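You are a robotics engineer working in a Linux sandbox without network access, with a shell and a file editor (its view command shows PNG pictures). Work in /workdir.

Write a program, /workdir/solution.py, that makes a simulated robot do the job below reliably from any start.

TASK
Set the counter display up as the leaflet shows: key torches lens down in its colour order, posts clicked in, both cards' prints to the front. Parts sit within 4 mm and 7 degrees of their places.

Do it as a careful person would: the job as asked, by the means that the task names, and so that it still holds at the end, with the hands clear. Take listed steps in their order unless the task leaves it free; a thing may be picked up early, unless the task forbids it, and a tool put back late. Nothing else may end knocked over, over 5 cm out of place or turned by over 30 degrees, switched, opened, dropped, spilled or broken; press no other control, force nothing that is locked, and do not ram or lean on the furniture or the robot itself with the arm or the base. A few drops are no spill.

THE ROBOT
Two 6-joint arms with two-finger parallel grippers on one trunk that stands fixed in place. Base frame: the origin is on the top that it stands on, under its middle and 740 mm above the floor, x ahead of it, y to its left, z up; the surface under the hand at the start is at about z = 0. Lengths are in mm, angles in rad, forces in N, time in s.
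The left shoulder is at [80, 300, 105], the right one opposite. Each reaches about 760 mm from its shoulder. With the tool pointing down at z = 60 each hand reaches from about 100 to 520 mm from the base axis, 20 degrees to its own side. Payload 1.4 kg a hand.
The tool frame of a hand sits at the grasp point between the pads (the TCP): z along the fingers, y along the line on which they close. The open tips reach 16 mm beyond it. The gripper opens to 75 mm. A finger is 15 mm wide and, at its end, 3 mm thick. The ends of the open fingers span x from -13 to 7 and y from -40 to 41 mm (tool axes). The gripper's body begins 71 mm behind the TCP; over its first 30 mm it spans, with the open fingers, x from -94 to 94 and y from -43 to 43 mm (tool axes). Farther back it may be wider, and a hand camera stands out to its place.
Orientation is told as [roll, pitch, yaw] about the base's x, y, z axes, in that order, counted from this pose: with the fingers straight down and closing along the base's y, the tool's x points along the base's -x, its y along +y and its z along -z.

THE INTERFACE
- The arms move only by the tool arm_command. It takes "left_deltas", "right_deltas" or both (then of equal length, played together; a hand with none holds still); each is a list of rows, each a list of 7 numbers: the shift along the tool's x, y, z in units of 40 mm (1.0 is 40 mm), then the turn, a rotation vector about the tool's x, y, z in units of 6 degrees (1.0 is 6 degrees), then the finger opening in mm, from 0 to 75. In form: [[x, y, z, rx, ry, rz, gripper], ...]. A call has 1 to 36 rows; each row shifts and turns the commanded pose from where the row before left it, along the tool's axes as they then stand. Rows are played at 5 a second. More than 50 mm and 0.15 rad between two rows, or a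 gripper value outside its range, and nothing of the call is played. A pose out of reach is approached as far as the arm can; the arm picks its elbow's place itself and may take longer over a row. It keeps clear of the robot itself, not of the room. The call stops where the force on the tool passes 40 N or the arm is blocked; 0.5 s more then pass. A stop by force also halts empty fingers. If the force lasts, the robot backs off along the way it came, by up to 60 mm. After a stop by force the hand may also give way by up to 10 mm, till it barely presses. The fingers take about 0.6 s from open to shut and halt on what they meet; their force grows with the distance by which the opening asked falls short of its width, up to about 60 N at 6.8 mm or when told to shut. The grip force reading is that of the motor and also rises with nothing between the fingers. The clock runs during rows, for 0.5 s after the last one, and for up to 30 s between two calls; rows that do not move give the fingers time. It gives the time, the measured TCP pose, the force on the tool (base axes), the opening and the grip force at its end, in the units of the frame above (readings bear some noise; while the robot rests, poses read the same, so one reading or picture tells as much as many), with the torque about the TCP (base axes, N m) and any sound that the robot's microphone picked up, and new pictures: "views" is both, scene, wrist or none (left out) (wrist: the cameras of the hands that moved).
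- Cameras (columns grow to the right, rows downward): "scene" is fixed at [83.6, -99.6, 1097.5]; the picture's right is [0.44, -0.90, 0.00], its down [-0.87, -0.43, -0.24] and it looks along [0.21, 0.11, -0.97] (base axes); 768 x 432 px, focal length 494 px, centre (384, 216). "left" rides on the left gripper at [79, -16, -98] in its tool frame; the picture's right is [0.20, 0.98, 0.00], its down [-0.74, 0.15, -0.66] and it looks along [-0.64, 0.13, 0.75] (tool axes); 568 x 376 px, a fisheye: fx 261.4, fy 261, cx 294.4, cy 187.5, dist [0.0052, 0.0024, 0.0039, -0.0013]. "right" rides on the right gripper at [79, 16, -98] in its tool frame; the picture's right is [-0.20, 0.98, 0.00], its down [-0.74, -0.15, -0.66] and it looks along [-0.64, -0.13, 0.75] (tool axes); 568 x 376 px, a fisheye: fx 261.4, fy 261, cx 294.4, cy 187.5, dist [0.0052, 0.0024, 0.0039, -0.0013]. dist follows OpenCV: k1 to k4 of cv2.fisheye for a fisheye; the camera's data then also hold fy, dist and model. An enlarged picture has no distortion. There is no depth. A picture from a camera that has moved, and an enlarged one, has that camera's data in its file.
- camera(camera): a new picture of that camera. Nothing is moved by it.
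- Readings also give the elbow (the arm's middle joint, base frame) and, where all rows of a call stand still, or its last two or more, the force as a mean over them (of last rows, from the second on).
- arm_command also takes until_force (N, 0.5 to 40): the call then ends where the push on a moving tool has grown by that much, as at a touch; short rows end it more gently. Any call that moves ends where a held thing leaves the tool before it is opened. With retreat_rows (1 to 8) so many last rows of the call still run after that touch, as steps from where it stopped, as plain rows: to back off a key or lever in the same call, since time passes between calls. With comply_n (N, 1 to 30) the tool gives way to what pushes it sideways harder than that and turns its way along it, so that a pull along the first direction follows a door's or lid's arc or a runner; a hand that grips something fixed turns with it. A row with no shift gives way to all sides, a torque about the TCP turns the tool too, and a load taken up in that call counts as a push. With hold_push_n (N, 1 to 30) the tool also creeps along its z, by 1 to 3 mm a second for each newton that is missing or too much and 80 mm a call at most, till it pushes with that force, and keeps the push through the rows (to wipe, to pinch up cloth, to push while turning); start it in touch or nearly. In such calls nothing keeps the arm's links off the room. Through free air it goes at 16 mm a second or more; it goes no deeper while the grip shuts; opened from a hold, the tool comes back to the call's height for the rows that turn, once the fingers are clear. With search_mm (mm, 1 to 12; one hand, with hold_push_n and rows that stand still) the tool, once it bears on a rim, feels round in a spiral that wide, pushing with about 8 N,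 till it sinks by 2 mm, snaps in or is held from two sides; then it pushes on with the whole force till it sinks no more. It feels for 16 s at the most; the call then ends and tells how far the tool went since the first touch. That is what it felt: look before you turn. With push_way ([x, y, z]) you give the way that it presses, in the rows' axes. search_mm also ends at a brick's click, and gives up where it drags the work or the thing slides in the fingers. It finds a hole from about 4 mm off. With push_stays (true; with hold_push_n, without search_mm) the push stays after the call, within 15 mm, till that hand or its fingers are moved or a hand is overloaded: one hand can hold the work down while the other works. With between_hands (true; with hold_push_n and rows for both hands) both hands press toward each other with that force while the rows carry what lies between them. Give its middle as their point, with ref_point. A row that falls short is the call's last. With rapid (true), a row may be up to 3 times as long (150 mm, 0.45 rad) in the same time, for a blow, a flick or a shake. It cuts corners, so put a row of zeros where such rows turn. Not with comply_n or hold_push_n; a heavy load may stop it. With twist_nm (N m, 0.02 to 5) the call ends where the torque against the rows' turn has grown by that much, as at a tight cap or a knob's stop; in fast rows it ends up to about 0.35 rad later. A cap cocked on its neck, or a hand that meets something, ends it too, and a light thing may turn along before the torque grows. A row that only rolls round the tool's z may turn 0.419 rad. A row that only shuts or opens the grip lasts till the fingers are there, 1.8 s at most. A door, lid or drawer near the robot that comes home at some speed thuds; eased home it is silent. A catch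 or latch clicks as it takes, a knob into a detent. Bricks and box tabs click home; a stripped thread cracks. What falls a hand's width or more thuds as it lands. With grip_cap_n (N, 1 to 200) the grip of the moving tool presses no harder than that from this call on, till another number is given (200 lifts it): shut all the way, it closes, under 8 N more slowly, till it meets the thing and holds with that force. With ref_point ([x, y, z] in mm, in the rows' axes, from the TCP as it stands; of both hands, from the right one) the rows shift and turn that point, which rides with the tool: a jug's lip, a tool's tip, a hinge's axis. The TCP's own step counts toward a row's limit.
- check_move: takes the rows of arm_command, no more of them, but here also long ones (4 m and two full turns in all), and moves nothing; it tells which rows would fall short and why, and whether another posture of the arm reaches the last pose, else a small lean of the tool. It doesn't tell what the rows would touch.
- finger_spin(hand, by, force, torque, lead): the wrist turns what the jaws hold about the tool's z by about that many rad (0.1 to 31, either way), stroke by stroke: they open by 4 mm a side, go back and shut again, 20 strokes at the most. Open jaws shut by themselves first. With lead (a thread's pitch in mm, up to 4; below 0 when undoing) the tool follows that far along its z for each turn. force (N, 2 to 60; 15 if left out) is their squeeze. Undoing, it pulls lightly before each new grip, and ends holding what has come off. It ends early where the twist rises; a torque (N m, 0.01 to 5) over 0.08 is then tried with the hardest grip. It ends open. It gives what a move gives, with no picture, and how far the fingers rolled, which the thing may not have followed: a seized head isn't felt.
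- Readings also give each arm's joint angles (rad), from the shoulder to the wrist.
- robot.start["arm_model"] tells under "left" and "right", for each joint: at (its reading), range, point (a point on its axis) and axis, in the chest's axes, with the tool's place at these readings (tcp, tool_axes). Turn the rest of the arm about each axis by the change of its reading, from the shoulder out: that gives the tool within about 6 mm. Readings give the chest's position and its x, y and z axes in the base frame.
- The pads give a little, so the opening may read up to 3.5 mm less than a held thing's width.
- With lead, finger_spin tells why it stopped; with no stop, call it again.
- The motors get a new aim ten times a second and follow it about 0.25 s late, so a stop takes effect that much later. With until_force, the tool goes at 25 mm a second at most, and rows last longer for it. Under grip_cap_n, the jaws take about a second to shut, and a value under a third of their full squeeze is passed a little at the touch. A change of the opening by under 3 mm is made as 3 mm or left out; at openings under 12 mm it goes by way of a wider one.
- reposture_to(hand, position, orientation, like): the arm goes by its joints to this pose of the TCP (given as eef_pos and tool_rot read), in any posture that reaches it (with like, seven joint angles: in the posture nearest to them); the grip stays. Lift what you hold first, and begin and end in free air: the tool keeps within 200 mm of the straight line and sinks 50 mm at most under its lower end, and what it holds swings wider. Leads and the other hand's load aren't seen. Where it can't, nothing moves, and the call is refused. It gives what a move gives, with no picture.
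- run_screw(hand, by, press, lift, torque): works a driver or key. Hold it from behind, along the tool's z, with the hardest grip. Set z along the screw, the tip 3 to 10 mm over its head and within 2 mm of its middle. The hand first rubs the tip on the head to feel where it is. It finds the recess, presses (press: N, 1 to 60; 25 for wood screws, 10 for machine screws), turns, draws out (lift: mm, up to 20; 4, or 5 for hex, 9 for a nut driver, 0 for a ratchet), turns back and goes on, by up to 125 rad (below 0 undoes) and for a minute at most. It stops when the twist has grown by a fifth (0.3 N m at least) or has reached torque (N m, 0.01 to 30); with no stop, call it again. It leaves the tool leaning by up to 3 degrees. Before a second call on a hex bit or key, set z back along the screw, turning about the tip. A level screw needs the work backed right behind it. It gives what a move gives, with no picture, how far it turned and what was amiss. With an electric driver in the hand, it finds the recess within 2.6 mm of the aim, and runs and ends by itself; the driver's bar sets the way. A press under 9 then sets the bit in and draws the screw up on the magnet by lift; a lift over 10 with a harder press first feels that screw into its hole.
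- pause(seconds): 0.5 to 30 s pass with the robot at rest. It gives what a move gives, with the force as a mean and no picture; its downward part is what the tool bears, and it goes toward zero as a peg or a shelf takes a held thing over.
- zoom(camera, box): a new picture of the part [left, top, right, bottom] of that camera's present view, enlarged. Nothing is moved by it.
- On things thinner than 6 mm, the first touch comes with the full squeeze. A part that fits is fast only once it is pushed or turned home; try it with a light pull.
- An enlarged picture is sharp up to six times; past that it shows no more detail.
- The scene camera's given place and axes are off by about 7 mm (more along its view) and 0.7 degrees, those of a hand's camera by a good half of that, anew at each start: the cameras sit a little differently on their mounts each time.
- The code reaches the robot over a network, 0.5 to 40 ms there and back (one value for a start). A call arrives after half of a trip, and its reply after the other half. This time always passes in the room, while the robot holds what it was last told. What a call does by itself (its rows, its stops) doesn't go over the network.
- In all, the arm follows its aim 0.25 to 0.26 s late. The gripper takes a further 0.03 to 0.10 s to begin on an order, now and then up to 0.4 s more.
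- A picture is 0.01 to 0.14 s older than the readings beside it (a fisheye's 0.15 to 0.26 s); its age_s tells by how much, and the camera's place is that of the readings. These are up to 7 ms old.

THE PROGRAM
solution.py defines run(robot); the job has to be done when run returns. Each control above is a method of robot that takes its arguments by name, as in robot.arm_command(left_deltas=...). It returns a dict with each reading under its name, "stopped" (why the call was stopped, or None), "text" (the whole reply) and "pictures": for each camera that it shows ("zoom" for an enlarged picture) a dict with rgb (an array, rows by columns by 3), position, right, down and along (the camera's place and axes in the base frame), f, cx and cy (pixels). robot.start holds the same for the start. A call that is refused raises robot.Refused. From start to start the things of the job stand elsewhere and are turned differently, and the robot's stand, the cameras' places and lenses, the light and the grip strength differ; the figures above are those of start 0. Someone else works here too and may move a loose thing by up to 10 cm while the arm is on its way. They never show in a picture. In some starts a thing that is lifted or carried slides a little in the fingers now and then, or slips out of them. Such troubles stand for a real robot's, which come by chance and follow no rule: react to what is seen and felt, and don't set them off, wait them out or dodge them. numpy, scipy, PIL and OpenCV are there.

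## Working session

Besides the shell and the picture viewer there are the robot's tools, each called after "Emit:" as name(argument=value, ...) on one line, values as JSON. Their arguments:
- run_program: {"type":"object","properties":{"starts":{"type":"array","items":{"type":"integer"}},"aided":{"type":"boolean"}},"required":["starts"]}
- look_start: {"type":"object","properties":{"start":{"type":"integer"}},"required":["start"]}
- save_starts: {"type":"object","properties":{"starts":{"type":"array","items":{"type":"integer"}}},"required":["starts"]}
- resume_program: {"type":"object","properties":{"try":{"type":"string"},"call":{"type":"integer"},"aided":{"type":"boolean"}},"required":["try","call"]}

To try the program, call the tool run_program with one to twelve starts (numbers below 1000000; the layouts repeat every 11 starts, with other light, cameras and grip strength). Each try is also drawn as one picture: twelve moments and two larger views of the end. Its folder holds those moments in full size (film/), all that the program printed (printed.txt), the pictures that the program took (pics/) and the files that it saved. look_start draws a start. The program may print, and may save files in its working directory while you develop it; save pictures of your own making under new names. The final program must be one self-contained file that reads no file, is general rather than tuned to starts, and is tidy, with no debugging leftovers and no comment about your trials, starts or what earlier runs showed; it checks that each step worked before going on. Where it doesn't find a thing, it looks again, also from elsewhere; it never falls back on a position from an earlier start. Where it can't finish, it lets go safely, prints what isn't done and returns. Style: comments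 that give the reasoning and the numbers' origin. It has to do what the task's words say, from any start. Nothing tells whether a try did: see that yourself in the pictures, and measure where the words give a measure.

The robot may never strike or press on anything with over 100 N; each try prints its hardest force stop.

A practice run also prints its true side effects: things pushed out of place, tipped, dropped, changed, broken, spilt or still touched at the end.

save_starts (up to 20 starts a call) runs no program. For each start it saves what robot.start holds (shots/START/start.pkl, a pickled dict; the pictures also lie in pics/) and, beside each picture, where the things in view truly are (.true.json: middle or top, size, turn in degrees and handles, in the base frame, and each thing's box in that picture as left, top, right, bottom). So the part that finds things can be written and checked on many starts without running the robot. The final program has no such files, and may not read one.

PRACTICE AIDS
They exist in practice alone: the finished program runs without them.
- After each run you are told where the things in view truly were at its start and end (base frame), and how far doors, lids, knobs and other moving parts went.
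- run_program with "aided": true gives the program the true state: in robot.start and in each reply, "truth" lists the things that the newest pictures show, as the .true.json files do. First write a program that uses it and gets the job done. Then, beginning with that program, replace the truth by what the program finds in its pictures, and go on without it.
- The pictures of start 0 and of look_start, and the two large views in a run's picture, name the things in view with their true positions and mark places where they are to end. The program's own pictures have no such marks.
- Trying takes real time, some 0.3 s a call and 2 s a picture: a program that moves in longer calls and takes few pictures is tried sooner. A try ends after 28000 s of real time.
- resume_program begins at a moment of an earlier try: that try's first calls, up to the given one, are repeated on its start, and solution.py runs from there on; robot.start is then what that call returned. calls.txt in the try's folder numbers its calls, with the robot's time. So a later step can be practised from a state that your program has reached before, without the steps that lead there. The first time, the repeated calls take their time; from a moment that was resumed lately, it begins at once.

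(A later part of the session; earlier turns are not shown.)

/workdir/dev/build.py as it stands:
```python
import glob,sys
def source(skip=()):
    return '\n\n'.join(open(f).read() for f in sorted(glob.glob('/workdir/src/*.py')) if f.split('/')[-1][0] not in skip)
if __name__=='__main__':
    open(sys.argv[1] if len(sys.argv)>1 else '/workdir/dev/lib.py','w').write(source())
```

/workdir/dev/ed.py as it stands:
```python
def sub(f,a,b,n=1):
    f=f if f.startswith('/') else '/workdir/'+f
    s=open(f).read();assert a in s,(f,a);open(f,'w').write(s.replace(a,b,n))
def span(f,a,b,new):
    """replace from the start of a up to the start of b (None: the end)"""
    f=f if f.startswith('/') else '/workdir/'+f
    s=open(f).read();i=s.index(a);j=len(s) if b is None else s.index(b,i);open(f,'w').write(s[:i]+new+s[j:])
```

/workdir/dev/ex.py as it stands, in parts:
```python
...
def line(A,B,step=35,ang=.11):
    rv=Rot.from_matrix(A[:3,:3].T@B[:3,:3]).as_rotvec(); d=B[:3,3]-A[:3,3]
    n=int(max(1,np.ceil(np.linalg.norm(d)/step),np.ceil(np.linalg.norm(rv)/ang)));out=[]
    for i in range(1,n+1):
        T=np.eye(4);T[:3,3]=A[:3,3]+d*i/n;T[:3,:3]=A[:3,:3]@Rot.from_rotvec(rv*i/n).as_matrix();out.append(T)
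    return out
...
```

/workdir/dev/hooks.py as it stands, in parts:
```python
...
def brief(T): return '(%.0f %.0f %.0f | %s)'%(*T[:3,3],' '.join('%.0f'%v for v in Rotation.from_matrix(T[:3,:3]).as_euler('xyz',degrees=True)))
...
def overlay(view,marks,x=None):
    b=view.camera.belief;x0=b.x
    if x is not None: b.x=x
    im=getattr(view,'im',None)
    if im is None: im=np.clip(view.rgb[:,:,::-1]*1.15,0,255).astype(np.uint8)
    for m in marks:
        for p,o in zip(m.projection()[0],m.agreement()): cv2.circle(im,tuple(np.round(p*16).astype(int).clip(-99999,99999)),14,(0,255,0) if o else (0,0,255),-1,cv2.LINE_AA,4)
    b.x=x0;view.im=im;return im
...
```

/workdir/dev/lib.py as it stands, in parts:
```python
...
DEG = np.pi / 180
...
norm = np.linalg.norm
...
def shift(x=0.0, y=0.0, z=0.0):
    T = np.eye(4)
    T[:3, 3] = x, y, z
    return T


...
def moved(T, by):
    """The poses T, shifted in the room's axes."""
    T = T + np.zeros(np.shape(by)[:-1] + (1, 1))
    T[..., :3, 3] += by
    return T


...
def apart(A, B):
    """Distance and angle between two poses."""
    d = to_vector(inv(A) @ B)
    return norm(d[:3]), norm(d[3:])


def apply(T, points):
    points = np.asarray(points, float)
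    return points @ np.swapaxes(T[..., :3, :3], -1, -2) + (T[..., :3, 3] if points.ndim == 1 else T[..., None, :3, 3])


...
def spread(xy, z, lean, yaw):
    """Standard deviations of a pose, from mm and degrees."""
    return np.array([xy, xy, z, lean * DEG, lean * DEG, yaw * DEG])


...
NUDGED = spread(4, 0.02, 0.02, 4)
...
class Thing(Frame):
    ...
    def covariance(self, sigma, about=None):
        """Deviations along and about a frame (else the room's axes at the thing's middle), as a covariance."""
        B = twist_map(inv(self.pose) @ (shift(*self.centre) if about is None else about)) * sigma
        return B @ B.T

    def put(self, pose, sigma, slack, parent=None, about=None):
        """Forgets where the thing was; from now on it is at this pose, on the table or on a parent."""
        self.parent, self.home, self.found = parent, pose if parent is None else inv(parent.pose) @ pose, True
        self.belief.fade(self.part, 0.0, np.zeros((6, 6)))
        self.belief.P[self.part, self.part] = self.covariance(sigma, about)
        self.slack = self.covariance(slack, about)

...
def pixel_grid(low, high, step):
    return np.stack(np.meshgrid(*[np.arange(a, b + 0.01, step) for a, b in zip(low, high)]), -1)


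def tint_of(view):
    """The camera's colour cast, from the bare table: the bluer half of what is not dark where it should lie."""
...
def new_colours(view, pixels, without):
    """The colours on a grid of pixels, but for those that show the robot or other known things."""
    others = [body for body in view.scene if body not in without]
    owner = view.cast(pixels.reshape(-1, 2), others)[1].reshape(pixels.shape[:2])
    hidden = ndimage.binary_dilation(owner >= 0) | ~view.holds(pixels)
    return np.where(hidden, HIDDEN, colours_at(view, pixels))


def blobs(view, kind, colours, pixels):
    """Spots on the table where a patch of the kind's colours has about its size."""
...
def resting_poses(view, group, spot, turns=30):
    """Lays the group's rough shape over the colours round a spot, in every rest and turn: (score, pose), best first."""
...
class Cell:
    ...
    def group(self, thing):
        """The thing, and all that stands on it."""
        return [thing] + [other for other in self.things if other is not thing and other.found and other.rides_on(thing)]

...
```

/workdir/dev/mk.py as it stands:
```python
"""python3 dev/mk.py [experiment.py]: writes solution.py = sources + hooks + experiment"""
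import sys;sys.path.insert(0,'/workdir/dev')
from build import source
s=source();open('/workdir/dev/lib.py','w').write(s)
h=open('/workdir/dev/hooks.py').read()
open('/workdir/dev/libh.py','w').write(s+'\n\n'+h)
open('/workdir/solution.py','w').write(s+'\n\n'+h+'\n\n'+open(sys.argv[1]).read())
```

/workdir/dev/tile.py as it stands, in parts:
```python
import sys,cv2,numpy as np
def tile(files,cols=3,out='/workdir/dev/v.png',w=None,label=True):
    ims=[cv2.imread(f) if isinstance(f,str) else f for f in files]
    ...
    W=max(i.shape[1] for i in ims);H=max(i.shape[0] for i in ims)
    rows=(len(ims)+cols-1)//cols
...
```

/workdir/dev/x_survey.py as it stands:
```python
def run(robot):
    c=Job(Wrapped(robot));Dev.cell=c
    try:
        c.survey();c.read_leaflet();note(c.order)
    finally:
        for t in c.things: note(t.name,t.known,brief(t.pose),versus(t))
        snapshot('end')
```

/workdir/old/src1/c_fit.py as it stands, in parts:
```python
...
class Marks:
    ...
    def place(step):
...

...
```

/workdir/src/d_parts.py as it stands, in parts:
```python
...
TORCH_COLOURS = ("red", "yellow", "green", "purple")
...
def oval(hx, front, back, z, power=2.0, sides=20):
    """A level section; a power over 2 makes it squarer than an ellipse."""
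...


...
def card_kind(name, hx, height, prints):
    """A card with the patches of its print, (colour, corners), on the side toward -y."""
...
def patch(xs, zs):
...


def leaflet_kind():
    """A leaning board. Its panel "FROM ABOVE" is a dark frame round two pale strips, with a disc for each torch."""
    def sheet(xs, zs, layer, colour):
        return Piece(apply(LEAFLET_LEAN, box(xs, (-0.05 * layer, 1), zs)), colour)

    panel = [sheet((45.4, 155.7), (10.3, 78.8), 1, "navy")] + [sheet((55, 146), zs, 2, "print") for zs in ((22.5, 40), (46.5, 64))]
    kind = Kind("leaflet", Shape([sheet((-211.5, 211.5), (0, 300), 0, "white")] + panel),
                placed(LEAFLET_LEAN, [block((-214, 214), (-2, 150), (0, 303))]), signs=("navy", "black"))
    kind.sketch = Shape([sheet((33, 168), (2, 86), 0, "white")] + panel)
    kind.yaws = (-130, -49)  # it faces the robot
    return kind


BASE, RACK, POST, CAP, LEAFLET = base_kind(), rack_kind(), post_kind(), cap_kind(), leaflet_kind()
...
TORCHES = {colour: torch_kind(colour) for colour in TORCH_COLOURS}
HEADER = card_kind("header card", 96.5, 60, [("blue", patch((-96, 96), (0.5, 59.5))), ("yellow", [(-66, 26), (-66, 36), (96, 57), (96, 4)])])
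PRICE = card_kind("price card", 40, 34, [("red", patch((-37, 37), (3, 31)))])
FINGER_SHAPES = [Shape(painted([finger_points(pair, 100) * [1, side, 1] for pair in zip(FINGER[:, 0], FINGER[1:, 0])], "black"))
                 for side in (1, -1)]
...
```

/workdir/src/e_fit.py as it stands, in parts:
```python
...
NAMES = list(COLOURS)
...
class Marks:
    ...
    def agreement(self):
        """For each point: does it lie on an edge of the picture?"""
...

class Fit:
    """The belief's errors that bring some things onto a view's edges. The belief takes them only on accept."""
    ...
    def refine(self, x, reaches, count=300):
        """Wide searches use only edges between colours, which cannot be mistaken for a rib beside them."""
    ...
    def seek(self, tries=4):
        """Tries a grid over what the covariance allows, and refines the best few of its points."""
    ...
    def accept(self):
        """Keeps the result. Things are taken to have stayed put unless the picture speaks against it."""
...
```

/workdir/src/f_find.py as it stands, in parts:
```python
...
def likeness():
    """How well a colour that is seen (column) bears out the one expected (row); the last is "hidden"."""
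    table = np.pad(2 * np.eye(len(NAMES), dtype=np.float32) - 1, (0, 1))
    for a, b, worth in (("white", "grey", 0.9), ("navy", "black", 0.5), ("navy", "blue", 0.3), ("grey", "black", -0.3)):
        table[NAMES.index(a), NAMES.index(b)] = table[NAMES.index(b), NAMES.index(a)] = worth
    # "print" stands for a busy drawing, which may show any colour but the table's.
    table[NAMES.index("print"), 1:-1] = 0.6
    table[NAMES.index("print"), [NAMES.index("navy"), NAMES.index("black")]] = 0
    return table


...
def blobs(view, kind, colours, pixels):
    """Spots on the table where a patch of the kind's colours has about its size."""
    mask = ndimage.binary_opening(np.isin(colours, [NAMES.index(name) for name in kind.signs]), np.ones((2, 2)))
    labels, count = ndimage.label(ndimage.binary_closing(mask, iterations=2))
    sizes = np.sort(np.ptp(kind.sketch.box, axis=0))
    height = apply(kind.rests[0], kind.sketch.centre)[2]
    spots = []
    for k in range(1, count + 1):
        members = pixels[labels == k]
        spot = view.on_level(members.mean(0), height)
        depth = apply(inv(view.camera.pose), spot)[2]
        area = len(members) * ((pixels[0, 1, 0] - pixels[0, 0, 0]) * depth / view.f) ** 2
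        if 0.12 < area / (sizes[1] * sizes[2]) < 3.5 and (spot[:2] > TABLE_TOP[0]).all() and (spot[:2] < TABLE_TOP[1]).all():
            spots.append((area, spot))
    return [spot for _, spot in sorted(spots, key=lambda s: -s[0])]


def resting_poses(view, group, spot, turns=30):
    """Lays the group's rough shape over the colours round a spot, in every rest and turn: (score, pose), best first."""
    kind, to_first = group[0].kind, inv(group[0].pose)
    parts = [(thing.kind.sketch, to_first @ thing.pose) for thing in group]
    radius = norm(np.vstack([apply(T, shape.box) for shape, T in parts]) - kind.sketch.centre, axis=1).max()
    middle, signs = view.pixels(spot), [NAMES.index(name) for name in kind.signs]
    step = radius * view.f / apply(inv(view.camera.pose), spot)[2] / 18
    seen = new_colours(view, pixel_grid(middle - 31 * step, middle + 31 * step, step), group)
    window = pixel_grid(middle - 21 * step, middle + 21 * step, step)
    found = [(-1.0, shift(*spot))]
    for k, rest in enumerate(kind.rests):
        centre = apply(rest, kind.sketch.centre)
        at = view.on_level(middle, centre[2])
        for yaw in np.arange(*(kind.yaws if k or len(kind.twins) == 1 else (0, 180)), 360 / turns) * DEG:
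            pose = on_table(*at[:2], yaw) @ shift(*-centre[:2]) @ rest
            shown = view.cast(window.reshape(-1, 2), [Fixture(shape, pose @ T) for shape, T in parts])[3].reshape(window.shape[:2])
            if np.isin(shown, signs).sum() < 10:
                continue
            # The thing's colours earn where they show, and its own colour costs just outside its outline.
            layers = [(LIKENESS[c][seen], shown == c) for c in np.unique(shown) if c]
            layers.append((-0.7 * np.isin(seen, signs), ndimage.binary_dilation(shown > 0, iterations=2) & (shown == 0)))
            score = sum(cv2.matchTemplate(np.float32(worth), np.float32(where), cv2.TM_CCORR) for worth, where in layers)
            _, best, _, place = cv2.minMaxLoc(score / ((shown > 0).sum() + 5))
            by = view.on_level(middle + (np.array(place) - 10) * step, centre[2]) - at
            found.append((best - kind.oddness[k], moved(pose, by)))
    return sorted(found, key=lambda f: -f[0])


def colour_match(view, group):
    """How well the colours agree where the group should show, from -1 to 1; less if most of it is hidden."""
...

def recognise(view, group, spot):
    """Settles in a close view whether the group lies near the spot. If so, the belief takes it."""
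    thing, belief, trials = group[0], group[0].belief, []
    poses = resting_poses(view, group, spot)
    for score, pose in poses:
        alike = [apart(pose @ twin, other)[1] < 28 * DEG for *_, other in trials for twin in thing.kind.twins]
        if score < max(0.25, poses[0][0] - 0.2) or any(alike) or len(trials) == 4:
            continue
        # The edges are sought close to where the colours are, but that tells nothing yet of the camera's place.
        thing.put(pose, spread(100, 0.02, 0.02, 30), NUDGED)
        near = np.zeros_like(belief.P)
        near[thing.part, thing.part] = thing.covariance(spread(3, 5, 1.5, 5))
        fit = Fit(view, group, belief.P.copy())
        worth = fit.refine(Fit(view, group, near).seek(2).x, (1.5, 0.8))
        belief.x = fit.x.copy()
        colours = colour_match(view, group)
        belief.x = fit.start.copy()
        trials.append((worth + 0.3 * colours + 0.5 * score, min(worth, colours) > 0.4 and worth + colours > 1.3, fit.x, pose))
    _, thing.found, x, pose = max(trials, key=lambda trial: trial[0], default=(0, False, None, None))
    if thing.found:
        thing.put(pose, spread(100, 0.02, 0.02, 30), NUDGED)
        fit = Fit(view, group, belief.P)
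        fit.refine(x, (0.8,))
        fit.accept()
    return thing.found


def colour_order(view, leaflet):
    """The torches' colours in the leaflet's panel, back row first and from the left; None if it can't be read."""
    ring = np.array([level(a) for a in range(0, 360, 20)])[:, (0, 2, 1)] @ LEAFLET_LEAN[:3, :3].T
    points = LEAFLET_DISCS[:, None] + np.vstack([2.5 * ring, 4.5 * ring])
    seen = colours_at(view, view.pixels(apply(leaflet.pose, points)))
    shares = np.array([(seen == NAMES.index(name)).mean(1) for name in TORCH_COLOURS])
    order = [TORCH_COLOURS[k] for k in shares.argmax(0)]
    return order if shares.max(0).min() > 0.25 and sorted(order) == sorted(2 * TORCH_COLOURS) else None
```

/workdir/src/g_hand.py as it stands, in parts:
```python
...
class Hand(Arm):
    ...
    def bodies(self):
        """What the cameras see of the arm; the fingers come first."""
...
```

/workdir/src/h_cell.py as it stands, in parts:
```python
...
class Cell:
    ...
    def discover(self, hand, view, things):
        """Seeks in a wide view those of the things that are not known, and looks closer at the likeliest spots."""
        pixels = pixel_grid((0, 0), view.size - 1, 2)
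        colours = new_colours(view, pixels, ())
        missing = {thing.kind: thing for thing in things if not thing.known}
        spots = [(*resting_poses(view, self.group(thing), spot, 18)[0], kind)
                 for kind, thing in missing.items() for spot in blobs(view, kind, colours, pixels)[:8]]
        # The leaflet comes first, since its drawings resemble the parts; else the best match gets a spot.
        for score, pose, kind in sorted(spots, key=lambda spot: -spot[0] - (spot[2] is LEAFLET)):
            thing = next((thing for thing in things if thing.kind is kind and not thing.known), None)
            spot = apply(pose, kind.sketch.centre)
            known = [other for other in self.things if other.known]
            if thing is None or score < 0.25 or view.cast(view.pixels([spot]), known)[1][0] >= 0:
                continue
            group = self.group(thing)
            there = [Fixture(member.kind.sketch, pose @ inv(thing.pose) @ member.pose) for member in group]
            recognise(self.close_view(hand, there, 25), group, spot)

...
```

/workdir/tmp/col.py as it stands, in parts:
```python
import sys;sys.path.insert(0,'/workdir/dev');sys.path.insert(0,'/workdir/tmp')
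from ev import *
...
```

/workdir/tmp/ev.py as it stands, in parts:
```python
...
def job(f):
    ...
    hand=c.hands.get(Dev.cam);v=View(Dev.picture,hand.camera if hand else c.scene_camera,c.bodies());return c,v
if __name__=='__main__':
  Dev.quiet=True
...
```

View /workdir/dev/v.png

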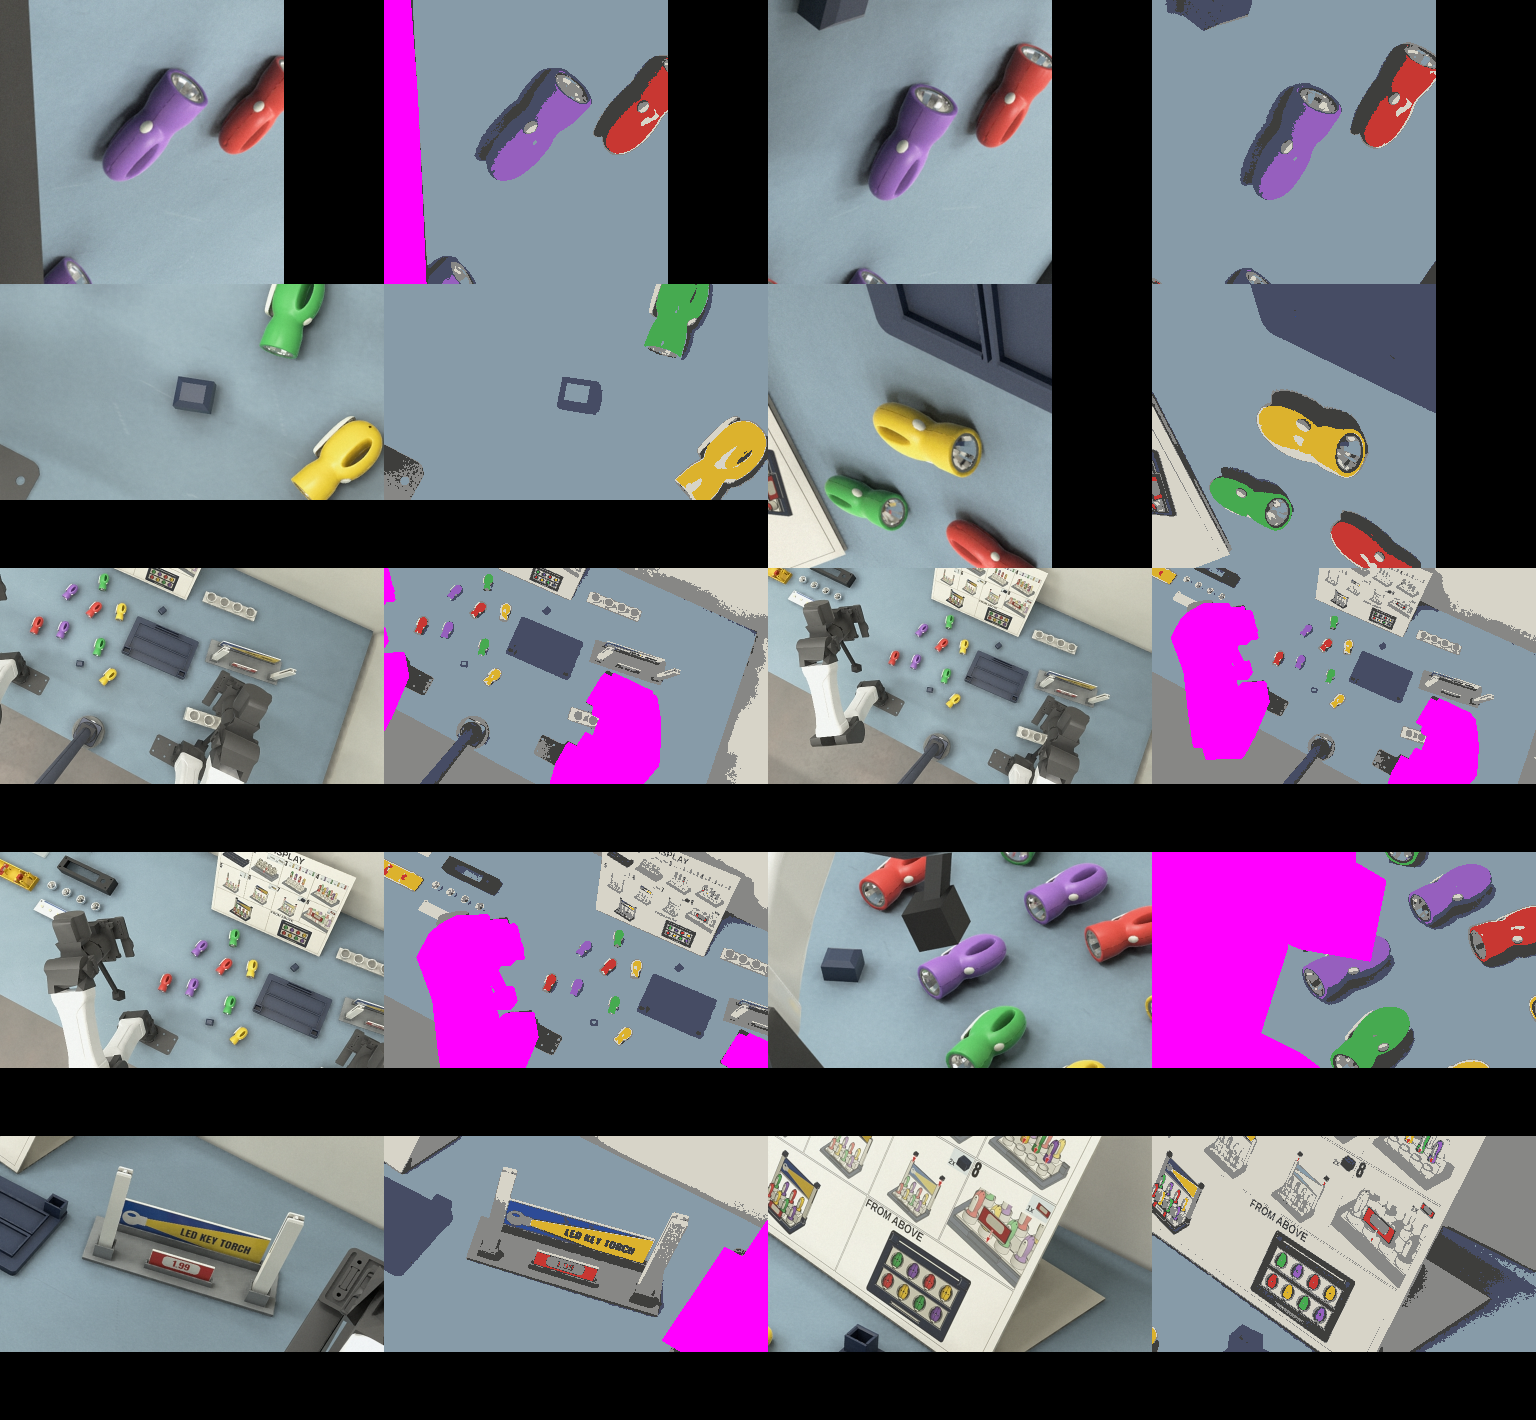

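```bash
cd /workdir/tmp; cat > rect.py <<'EOF'
import sys;sys.path.insert(0,'/workdir/dev');sys.path.insert(0,'/workdir/tmp')
from ev import *
from tile import tile
def rect(v,T,xs,zs,y,s=5):
    X_,Z_=np.meshgrid(np.arange(xs[0],xs[1],1/s),np.arange(zs[1],zs[0],-1/s));p=np.stack([X_,np.full_like(X_,y),Z_],-1).reshape(-1,3)
    uv=v.pixels(apply(T,p)).reshape(*X_.shape,2).astype(np.float32);im=np.ascontiguousarray(cv2.remap(v.rgb,uv[...,0],uv[...,1],cv2.INTER_CUBIC)[:,:,::-1])
    for x in range(int(np.ceil(xs[0]/10))*10,int(xs[1]),10): cv2.line(im,(int((x-xs[0])*s),0),(int((x-xs[0])*s),12 if x else 30),(0,0,255),1)
    for z in range(int(np.ceil(zs[0]/10))*10,int(zs[1]),10): cv2.line(im,(0,int((zs[1]-z)*s)),(12 if z else 30,int((zs[1]-z)*s)),(0,0,255),1)
    return im
if __name__=='__main__':
  ims=[]
  for f in sys.argv[1:]:
    c,v=job(f);t=tint_of(v);v.tint=0 if t is None else t
    pixels = pixel_grid((0, 0), v.size - 1, 4);colours = new_colours(v, pixels, ())
    s=min(blobs(v,RACK,colours,pixels),key=lambda s:norm(v.pixels(s)-v.size/2))
    sc,pose=resting_poses(v,c.group(c.rack),s)[0]
    c.rack.put(pose,spread(10,.02,.02,5),NUDGED);g=c.group(c.rack);v.scene=c.bodies();F=Fit(v,g,c.belief.P).seek();F.accept();F=Fit(v,g,c.belief.P).seek();F.accept();print(F.match,[(m.thing.name,m.agreement().mean().round(2)) for m in F.marks])
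    ims+=[np.vstack([rect(v,c.header.pose,(-110,110),(-5,66),-1.5,3.4),rect(v,c.price.pose,(-55,55),(-5,38),-1.5,6.8)]),overlay(v,F.marks)]
  tile(ims,2)
EOF
python3 rect.py ../runs/012_start9/snap/004.pkl ../runs/012_start0/snap/036.pkl; cat ../dev/rect.py | head -5; ls ../runs/00[3-9]*/ | head -60
```

```text
0.8259532595325954 [('rack', np.float64(0.85)), ('post', np.float64(0.96)), ('post', np.float64(0.97)), ('header card', np.float64(0.8)), ('price card', np.float64(0.54))]
0.750996015936255 [('rack', np.float64(0.75)), ('post', np.float64(0.9)), ('post', np.float64(0.95)), ('header card', np.float64(0.56)), ('price card', np.float64(0.61))]
import pickle,numpy as np,cv2,sys
sys.path.insert(0,'/workdir/dev')
from kin import *
def proj(p,X):
    c=(X-p['position'])@np.array([p['right'],p['down'],p['along']]).T
../runs/003_start3/:
a.png
all.png
b.png
base.png
c.png
calls.txt
d.png
film
film.png
pics
printed.txt
solution.py
torch.png

../runs/004_start0/:
calls.txt
film
film.png
pics
printed.txt
solution.py

../runs/005_start0/:
base1.pkl
base1.png
calls.txt
cap1.pkl
cap1.png
film
film.png
g1.pkl
g1.png
g1s.pkl
g1s.png
g2.pkl
g2.png
g2s.pkl
g2s.png
g3.pkl
g3.png
g4.pkl
g4.png
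l1.pkl
l1.png
l2.pkl
l2.png
l3.pkl
l3.png
l4.pkl
l4.png
pbot1.pkl
pbot1.png
pics
printed.txt
ptop1.pkl
ptop1.png
ptop2.pkl
ptop2.png
r1.pkl
```

View /workdir/dev/v.png

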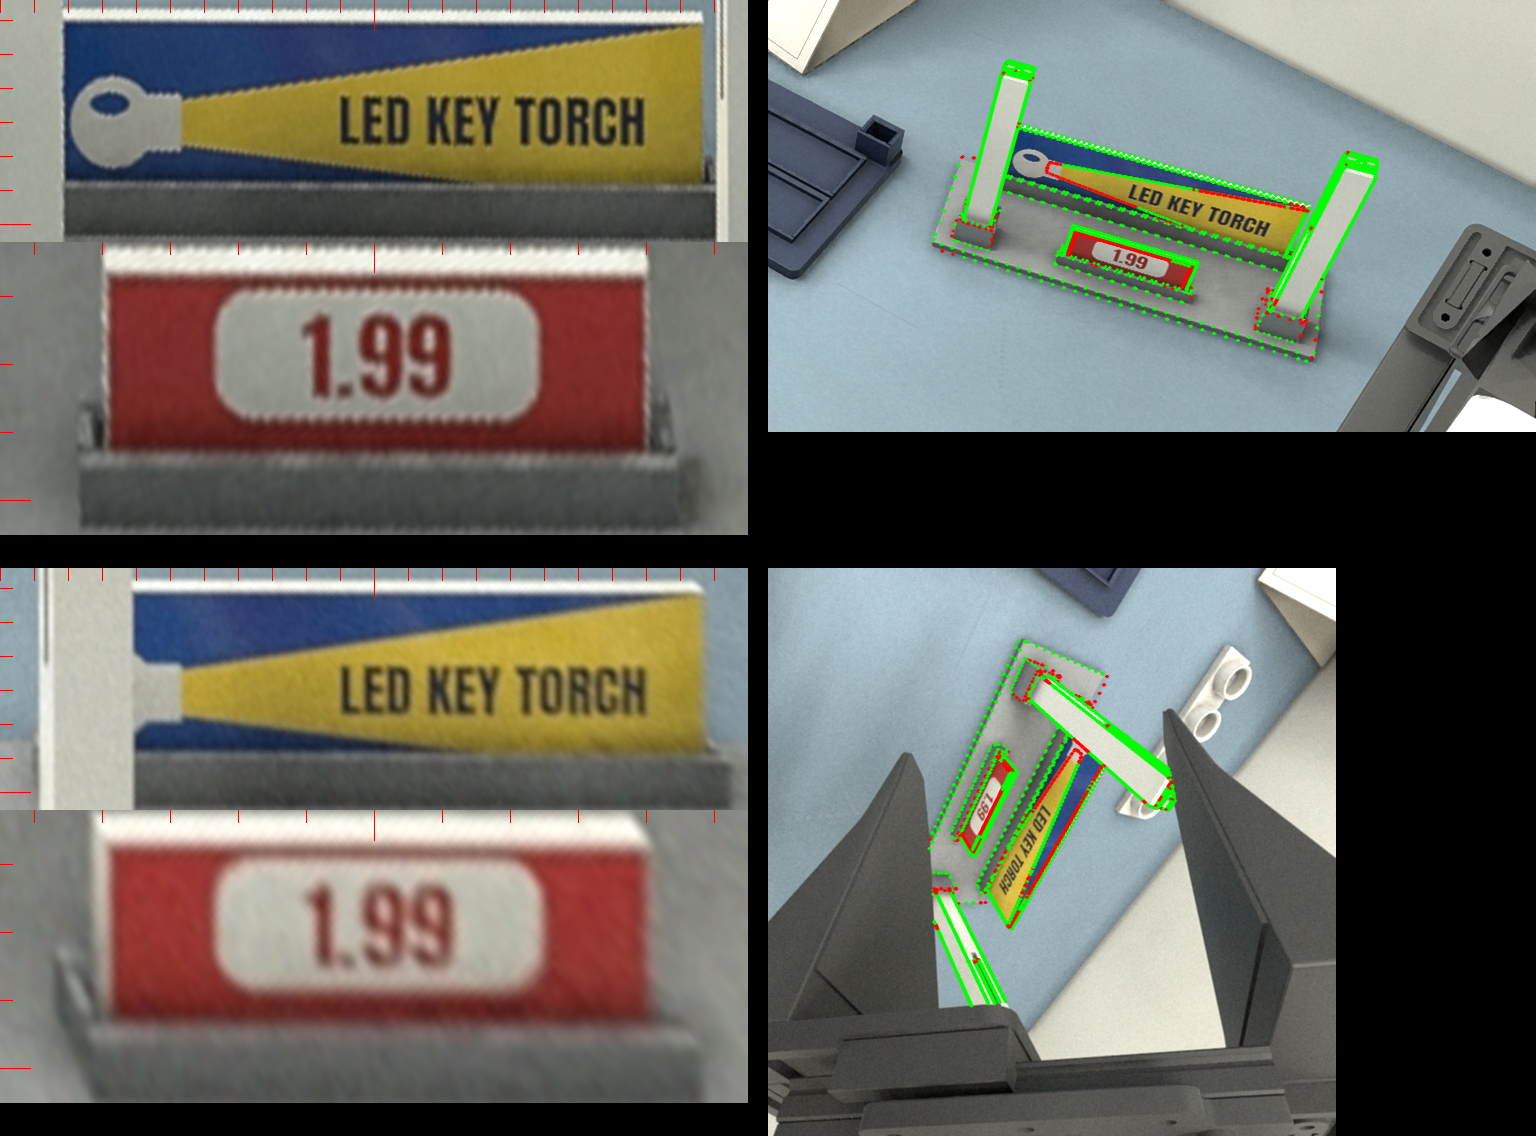

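```bash
cd /workdir; cat > tmp/e1.py <<'EOF'
import sys;sys.path.insert(0,'/workdir/dev')
from ed import *
span('src/d_parts.py','HEADER = card_kind(','FINGER_SHAPES','''HEADER = card_kind("header card", 96.5, 60, [("blue", patch((-96, 96), (0.6, 59.4))), ("white", oval(12, 16.7, 43.3, 0)[:, :2] - (77, 0)),
                                             ("white", patch((-70, -56.5), (21.5, 38.5))),
                                             ("yellow", patch([-56.5], (23.2, 36.8)) + patch([96], (1.5, 58.5)))])
PRICE = card_kind("price card", 40, 34, [("red", patch((-39.4, 39.4), (0.6, 33.2))), ("white", oval(24, 11.5, 30.8, 0, 6, 32)[:, :2])])
''')
sub('src/f_find.py','''    # "print" stands''','''    # Purple in the shade reads as navy, and a gloss on any colour as white or as the table's.
    table[NAMES.index("purple"), NAMES.index("navy")] = 0.3
    table[[NAMES.index(name) for name in TORCH_COLOURS], NAMES.index("white")] = 0
    # "print" stands''')
span('src/f_find.py','def recognise','def colour_order','''def recognise(view, group, spot):
    """Settles in a close view whether the group lies near the spot. If so, the belief takes it."""
    thing, belief, trials = group[0], group[0].belief, []
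    poses = resting_poses(view, group, spot)
    for score, pose, oddness in poses:
        alike = [apart(pose @ twin, other)[1] < 28 * DEG for *_, other in trials for twin in thing.kind.twins]
        if score < max(0.2, poses[0][0] - 0.2) or any(alike) or len(trials) == 4:
            continue
        # The edges are sought close to where the colours are, but that tells nothing yet of the camera's place.
        thing.put(pose, spread(100, 0.02, 0.02, 30), NUDGED)
        near = np.zeros_like(belief.P)
        near[thing.part, thing.part] = thing.covariance(spread(2.5 + np.ptp(thing.kind.sketch.box) / 70, 5, 1.5, 5))
        fit = Fit(view, group, belief.P.copy())
        worth = fit.refine(Fit(view, group, near).seek(3).x, (2.5, 1.5, 0.8)) - oddness / 2
        belief.x = fit.x.copy()
        colours = colour_match(view, group)
        belief.x = fit.start.copy()
        # In a clear view the right thing meets 0.65 of its edges or more; drawings and other things up to 0.55.
        trials.append((worth + 0.3 * colours + 0.5 * score, worth > 0.62 and colours > 0.3, fit.x, pose))
    _, thing.found, x, pose = max(trials, key=lambda trial: trial[0], default=(0, False, None, None))
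    if thing.found:
        thing.put(pose, spread(100, 0.02, 0.02, 30), NUDGED)
        fit = Fit(view, group, belief.P)
        fit.refine(x, (0.8,))
        fit.accept()
    return thing.found


''')
sub('src/f_find.py','in every rest and turn: (score, pose), best first."""','in every rest and turn: (score, pose, oddness), best first."""')
sub('src/f_find.py','found = [(-1.0, shift(*spot))]','found = [(-1.0, shift(*spot), 0.0)]')
sub('src/f_find.py','found.append((best - kind.oddness[k], moved(pose, by)))','found.append((best - kind.oddness[k], moved(pose, by), kind.oddness[k]))')
sub('src/h_cell.py','spot, 18)[0], kind)','spot, 18)[0][:2], kind)')
EOF
python3 tmp/e1.py; python3 dev/mk.py dev/x_survey.py; cd tmp; cat > lf.py <<'EOF'
from ev import *
for f in sys.argv[1:]:
    c,v=job(f);v.tint=tint_of(v);pixels = pixel_grid((0, 0), v.size - 1, 2);colours = new_colours(v, pixels, ())
    print(f)
    for s in blobs(v,LEAFLET,colours,pixels):
        r=resting_poses(v,[c.leaflet],s,18)[0];print(s,v.pixels(s),round(r[0],2),brief(r[1]))
EOF
python3 lf.py ../runs/012_start0/snap/{003,020,024}.pkl
```

```text
../runs/012_start0/snap/003.pkl
[341.32 -84.44  37.38] [320.86 159.57] -0.12 (375 77 0 | 0 0 -110)
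[ 62.51 244.18  37.38] [ 65.09 221.78] -0.05 (22 360 0 | 0 0 -90)
[  61.49 -245.25   37.38] [338.2  362.87] 0.01 (46 -161 0 | 0 0 -90)
../runs/012_start0/snap/020.pkl
[343.52 -79.76  37.38] [457.47 217.25] -0.12 (378 82 0 | 0 0 -110)
[444.91 735.91  37.38] [143.09  17.71] -0.2 (468 856 0 | 0 0 -90)
[ 63.19 244.83  37.38] [246.98 270.48] -0.05 (49 366 0 | 0 0 -90)
[  60.07 -240.9    37.38] [471.24 387.69] 0.02 (20 -172 0 | 0 0 -90)
../runs/012_start0/snap/024.pkl
[343.64 -79.84  37.38] [585.34 307.65] -0.12 (378 82 0 | 0 0 -110)
[451.81 782.17  37.38] [175.91  47.13] -0.27 (427 829 0 | 0 0 -90)
[ 63.26 243.56  37.38] [324.99 374.  ] -0.08 (49 365 0 | 0 0 -90)
[ 687.64 -112.49   37.38] [687.21 141.48] 0.11 (681 -49 0 | 0 0 -70)
```

```bash
cd /workdir; python3 - <<'EOF'
import sys;sys.path.insert(0,'/workdir/dev')
from ed import *
sub('src/f_find.py','''    mask = ndimage.binary_opening(np.isin(colours, [NAMES.index(name) for name in kind.signs]), np.ones((2, 2)))
    labels, count = ndimage.label(ndimage.binary_closing(mask, iterations=2))
''','''    mask = np.isin(colours, [NAMES.index(name) for name in kind.signs])
    labels, count = ndimage.label(ndimage.binary_closing(ndimage.uniform_filter(mask * 1.0, 3) > 0.4, iterations=2))
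''')
sub('src/d_parts.py','signs=("navy", "black"))','signs=("navy", "black") + TORCH_COLOURS)')
EOF
python3 dev/mk.py dev/x_survey.py; cd tmp; python3 lf.py ../runs/012_start0/snap/{003,020,024}.pkl  ../runs/012_start9/snap/003.pkl
```

```text
../runs/012_start0/snap/003.pkl
[341.3  -84.15  37.38] [320.69 159.5 ] -0.12 (375 78 0 | 0 0 -110)
[570.09  15.08  37.38] [324.85  21.04] 0.36 (549 122 0 | 0 0 -90)
[ 62.16 243.19  37.38] [ 65.5  222.25] -0.05 (23 365 0 | 0 0 -90)
[  61.99 -243.26   37.38] [337.17 361.96] 0.01 (20 -180 0 | 0 0 -90)
[ 452.25 -356.73   37.38] [498.16 172.32] 0.09 (396 -241 0 | 0 0 -90)
[251.7  234.89  37.38] [126.87 123.89] -0.64 (178 357 0 | 0 0 -70)
[226.26 320.03  37.38] [ 75.56 115.33] -0.65 (293 434 0 | 0 0 -130)
[382.53 277.09  37.38] [142.4   48.51] -0.66 (465 394 0 | 0 0 -130)
[467.08 192.45  37.38] [208.12  28.15] -0.37 (445 241 0 | 0 0 -50)
[361.48 173.92  37.38] [189.26  83.85] -0.6 (323 225 0 | 0 0 -70)
[254.8   99.32  37.38] [198.91 157.12] -0.71 (284 177 0 | 0 0 -130)
[179.63  25.4   37.38] [217.66 217.08] -0.65 (87 97 0 | 0 0 -50)
[400.16  90.03  37.38] [243.15  85.31] -0.45 (353 134 0 | 0 0 -90)
../runs/012_start0/snap/020.pkl
[343.52 -79.52  37.38] [457.36 217.2 ] -0.12 (378 82 0 | 0 0 -110)
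[444.47 737.87  37.38] [142.23  17.52] -0.19 (468 858 0 | 0 0 -90)
[576.55  24.51  37.38] [459.58  99.97] 0.46 (553 125 0 | 0 0 -90)
[ 63.39 243.61  37.38] [247.57 270.66] -0.04 (52 371 0 | 0 0 -90)
[  59.43 -237.55   37.38] [469.45 387.17] 0.0 (19 -169 0 | 0 0 -90)
[335.83 974.49  37.38] [25.55 14.59] -0.12 (286 1093 0 | 0 0 -70)
[ 453.45 -355.84   37.38] [606.23 229.01] 0.12 (402 -238 0 | 0 0 -90)
[386.37 283.61  37.38] [309.27 124.45] -0.7 (396 359 0 | 0 0 -110)
[254.3  240.18  37.38] [296.6  187.53] -0.67 (188 367 0 | 0 0 -70)
[228.96 325.98  37.38] [253.91 180.31] -0.65 (298 436 0 | 0 0 -130)
[365.03 178.77  37.38] [348.67 154.06] -0.55 (324 223 0 | 0 0 -70)
[470.31 199.1   37.38] [363.46 107.76] -0.39 (451 243 0 | 0 0 -50)
[257.49 105.17  37.38] [356.   214.83] -0.72 (286 183 0 | 0 0 -130)
[180.57  31.32  37.38] [371.08 265.23] -0.65 (100 89 0 | 0 0 -50)
../runs/012_start0/snap/024.pkl
[343.64 -79.67  37.38] [585.24 307.6 ] -0.12 (378 82 0 | 0 0 -110)
[451.81 781.56  37.38] [176.19  47.27] -0.27 (427 829 0 | 0 0 -90)
[575.8   24.1   37.38] [587.91 162.74] 0.5 (553 125 0 | 0 0 -90)
[ 63.13 243.31  37.38] [325.09 374.14] -0.09 (49 365 0 | 0 0 -90)
[ 677.03 -111.12   37.38] [684.07 146.22] 0.1 (676 -49 0 | 0 0 -70)
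[384.52 283.31  37.38] [401.14 193.62] -0.75 (388 361 0 | 0 0 -110)
[228.57 325.65  37.38] [332.93 262.18] -0.64 (296 440 0 | 0 0 -130)
[254.98 240.48  37.38] [385.85 270.42] -0.65 (185 365 0 | 0 0 -70)
[364.01 179.6   37.38] [449.64 229.66] -0.6 (326 230 0 | 0 0 -70)
[256.64 104.36  37.38] [459.65 305.36] -0.72 (285 182 0 | 0 0 -130)
[471.62 197.83  37.38] [469.71 171.61] -0.37 (478 267 0 | 0 0 -70)
[180.67  31.2   37.38] [478.24 367.16] -0.66 (100 89 0 | 0 0 -50)
[400.32  94.21  37.38] [505.13 232.69] -0.46 (362 143 0 | 0 0 -90)
../runs/012_start9/snap/003.pkl
[348.39 173.29  37.38] [175.04  56.43] -0.0 (269 296 0 | 0 0 -50)
[ 1.25 16.71 37.38] [ 64.81 349.59] -0.02 (-19 108 0 | 0 0 -90)
[511.39 -76.63  37.38] [440.44  90.36] -0.07 (416 18 0 | 0 0 -70)
[ 446.19 -115.25   37.38] [442.88 142.74] -0.08 (453 -20 0 | 0 0 -70)
[ 201.99 -181.14   37.38] [375.48 337.98] -0.13 (118 -89 0 | 0 0 -50)
[ 382.6  -439.2    37.38] [742.62 385.65] -0.01 (340 -305 0 | 0 0 -70)
```

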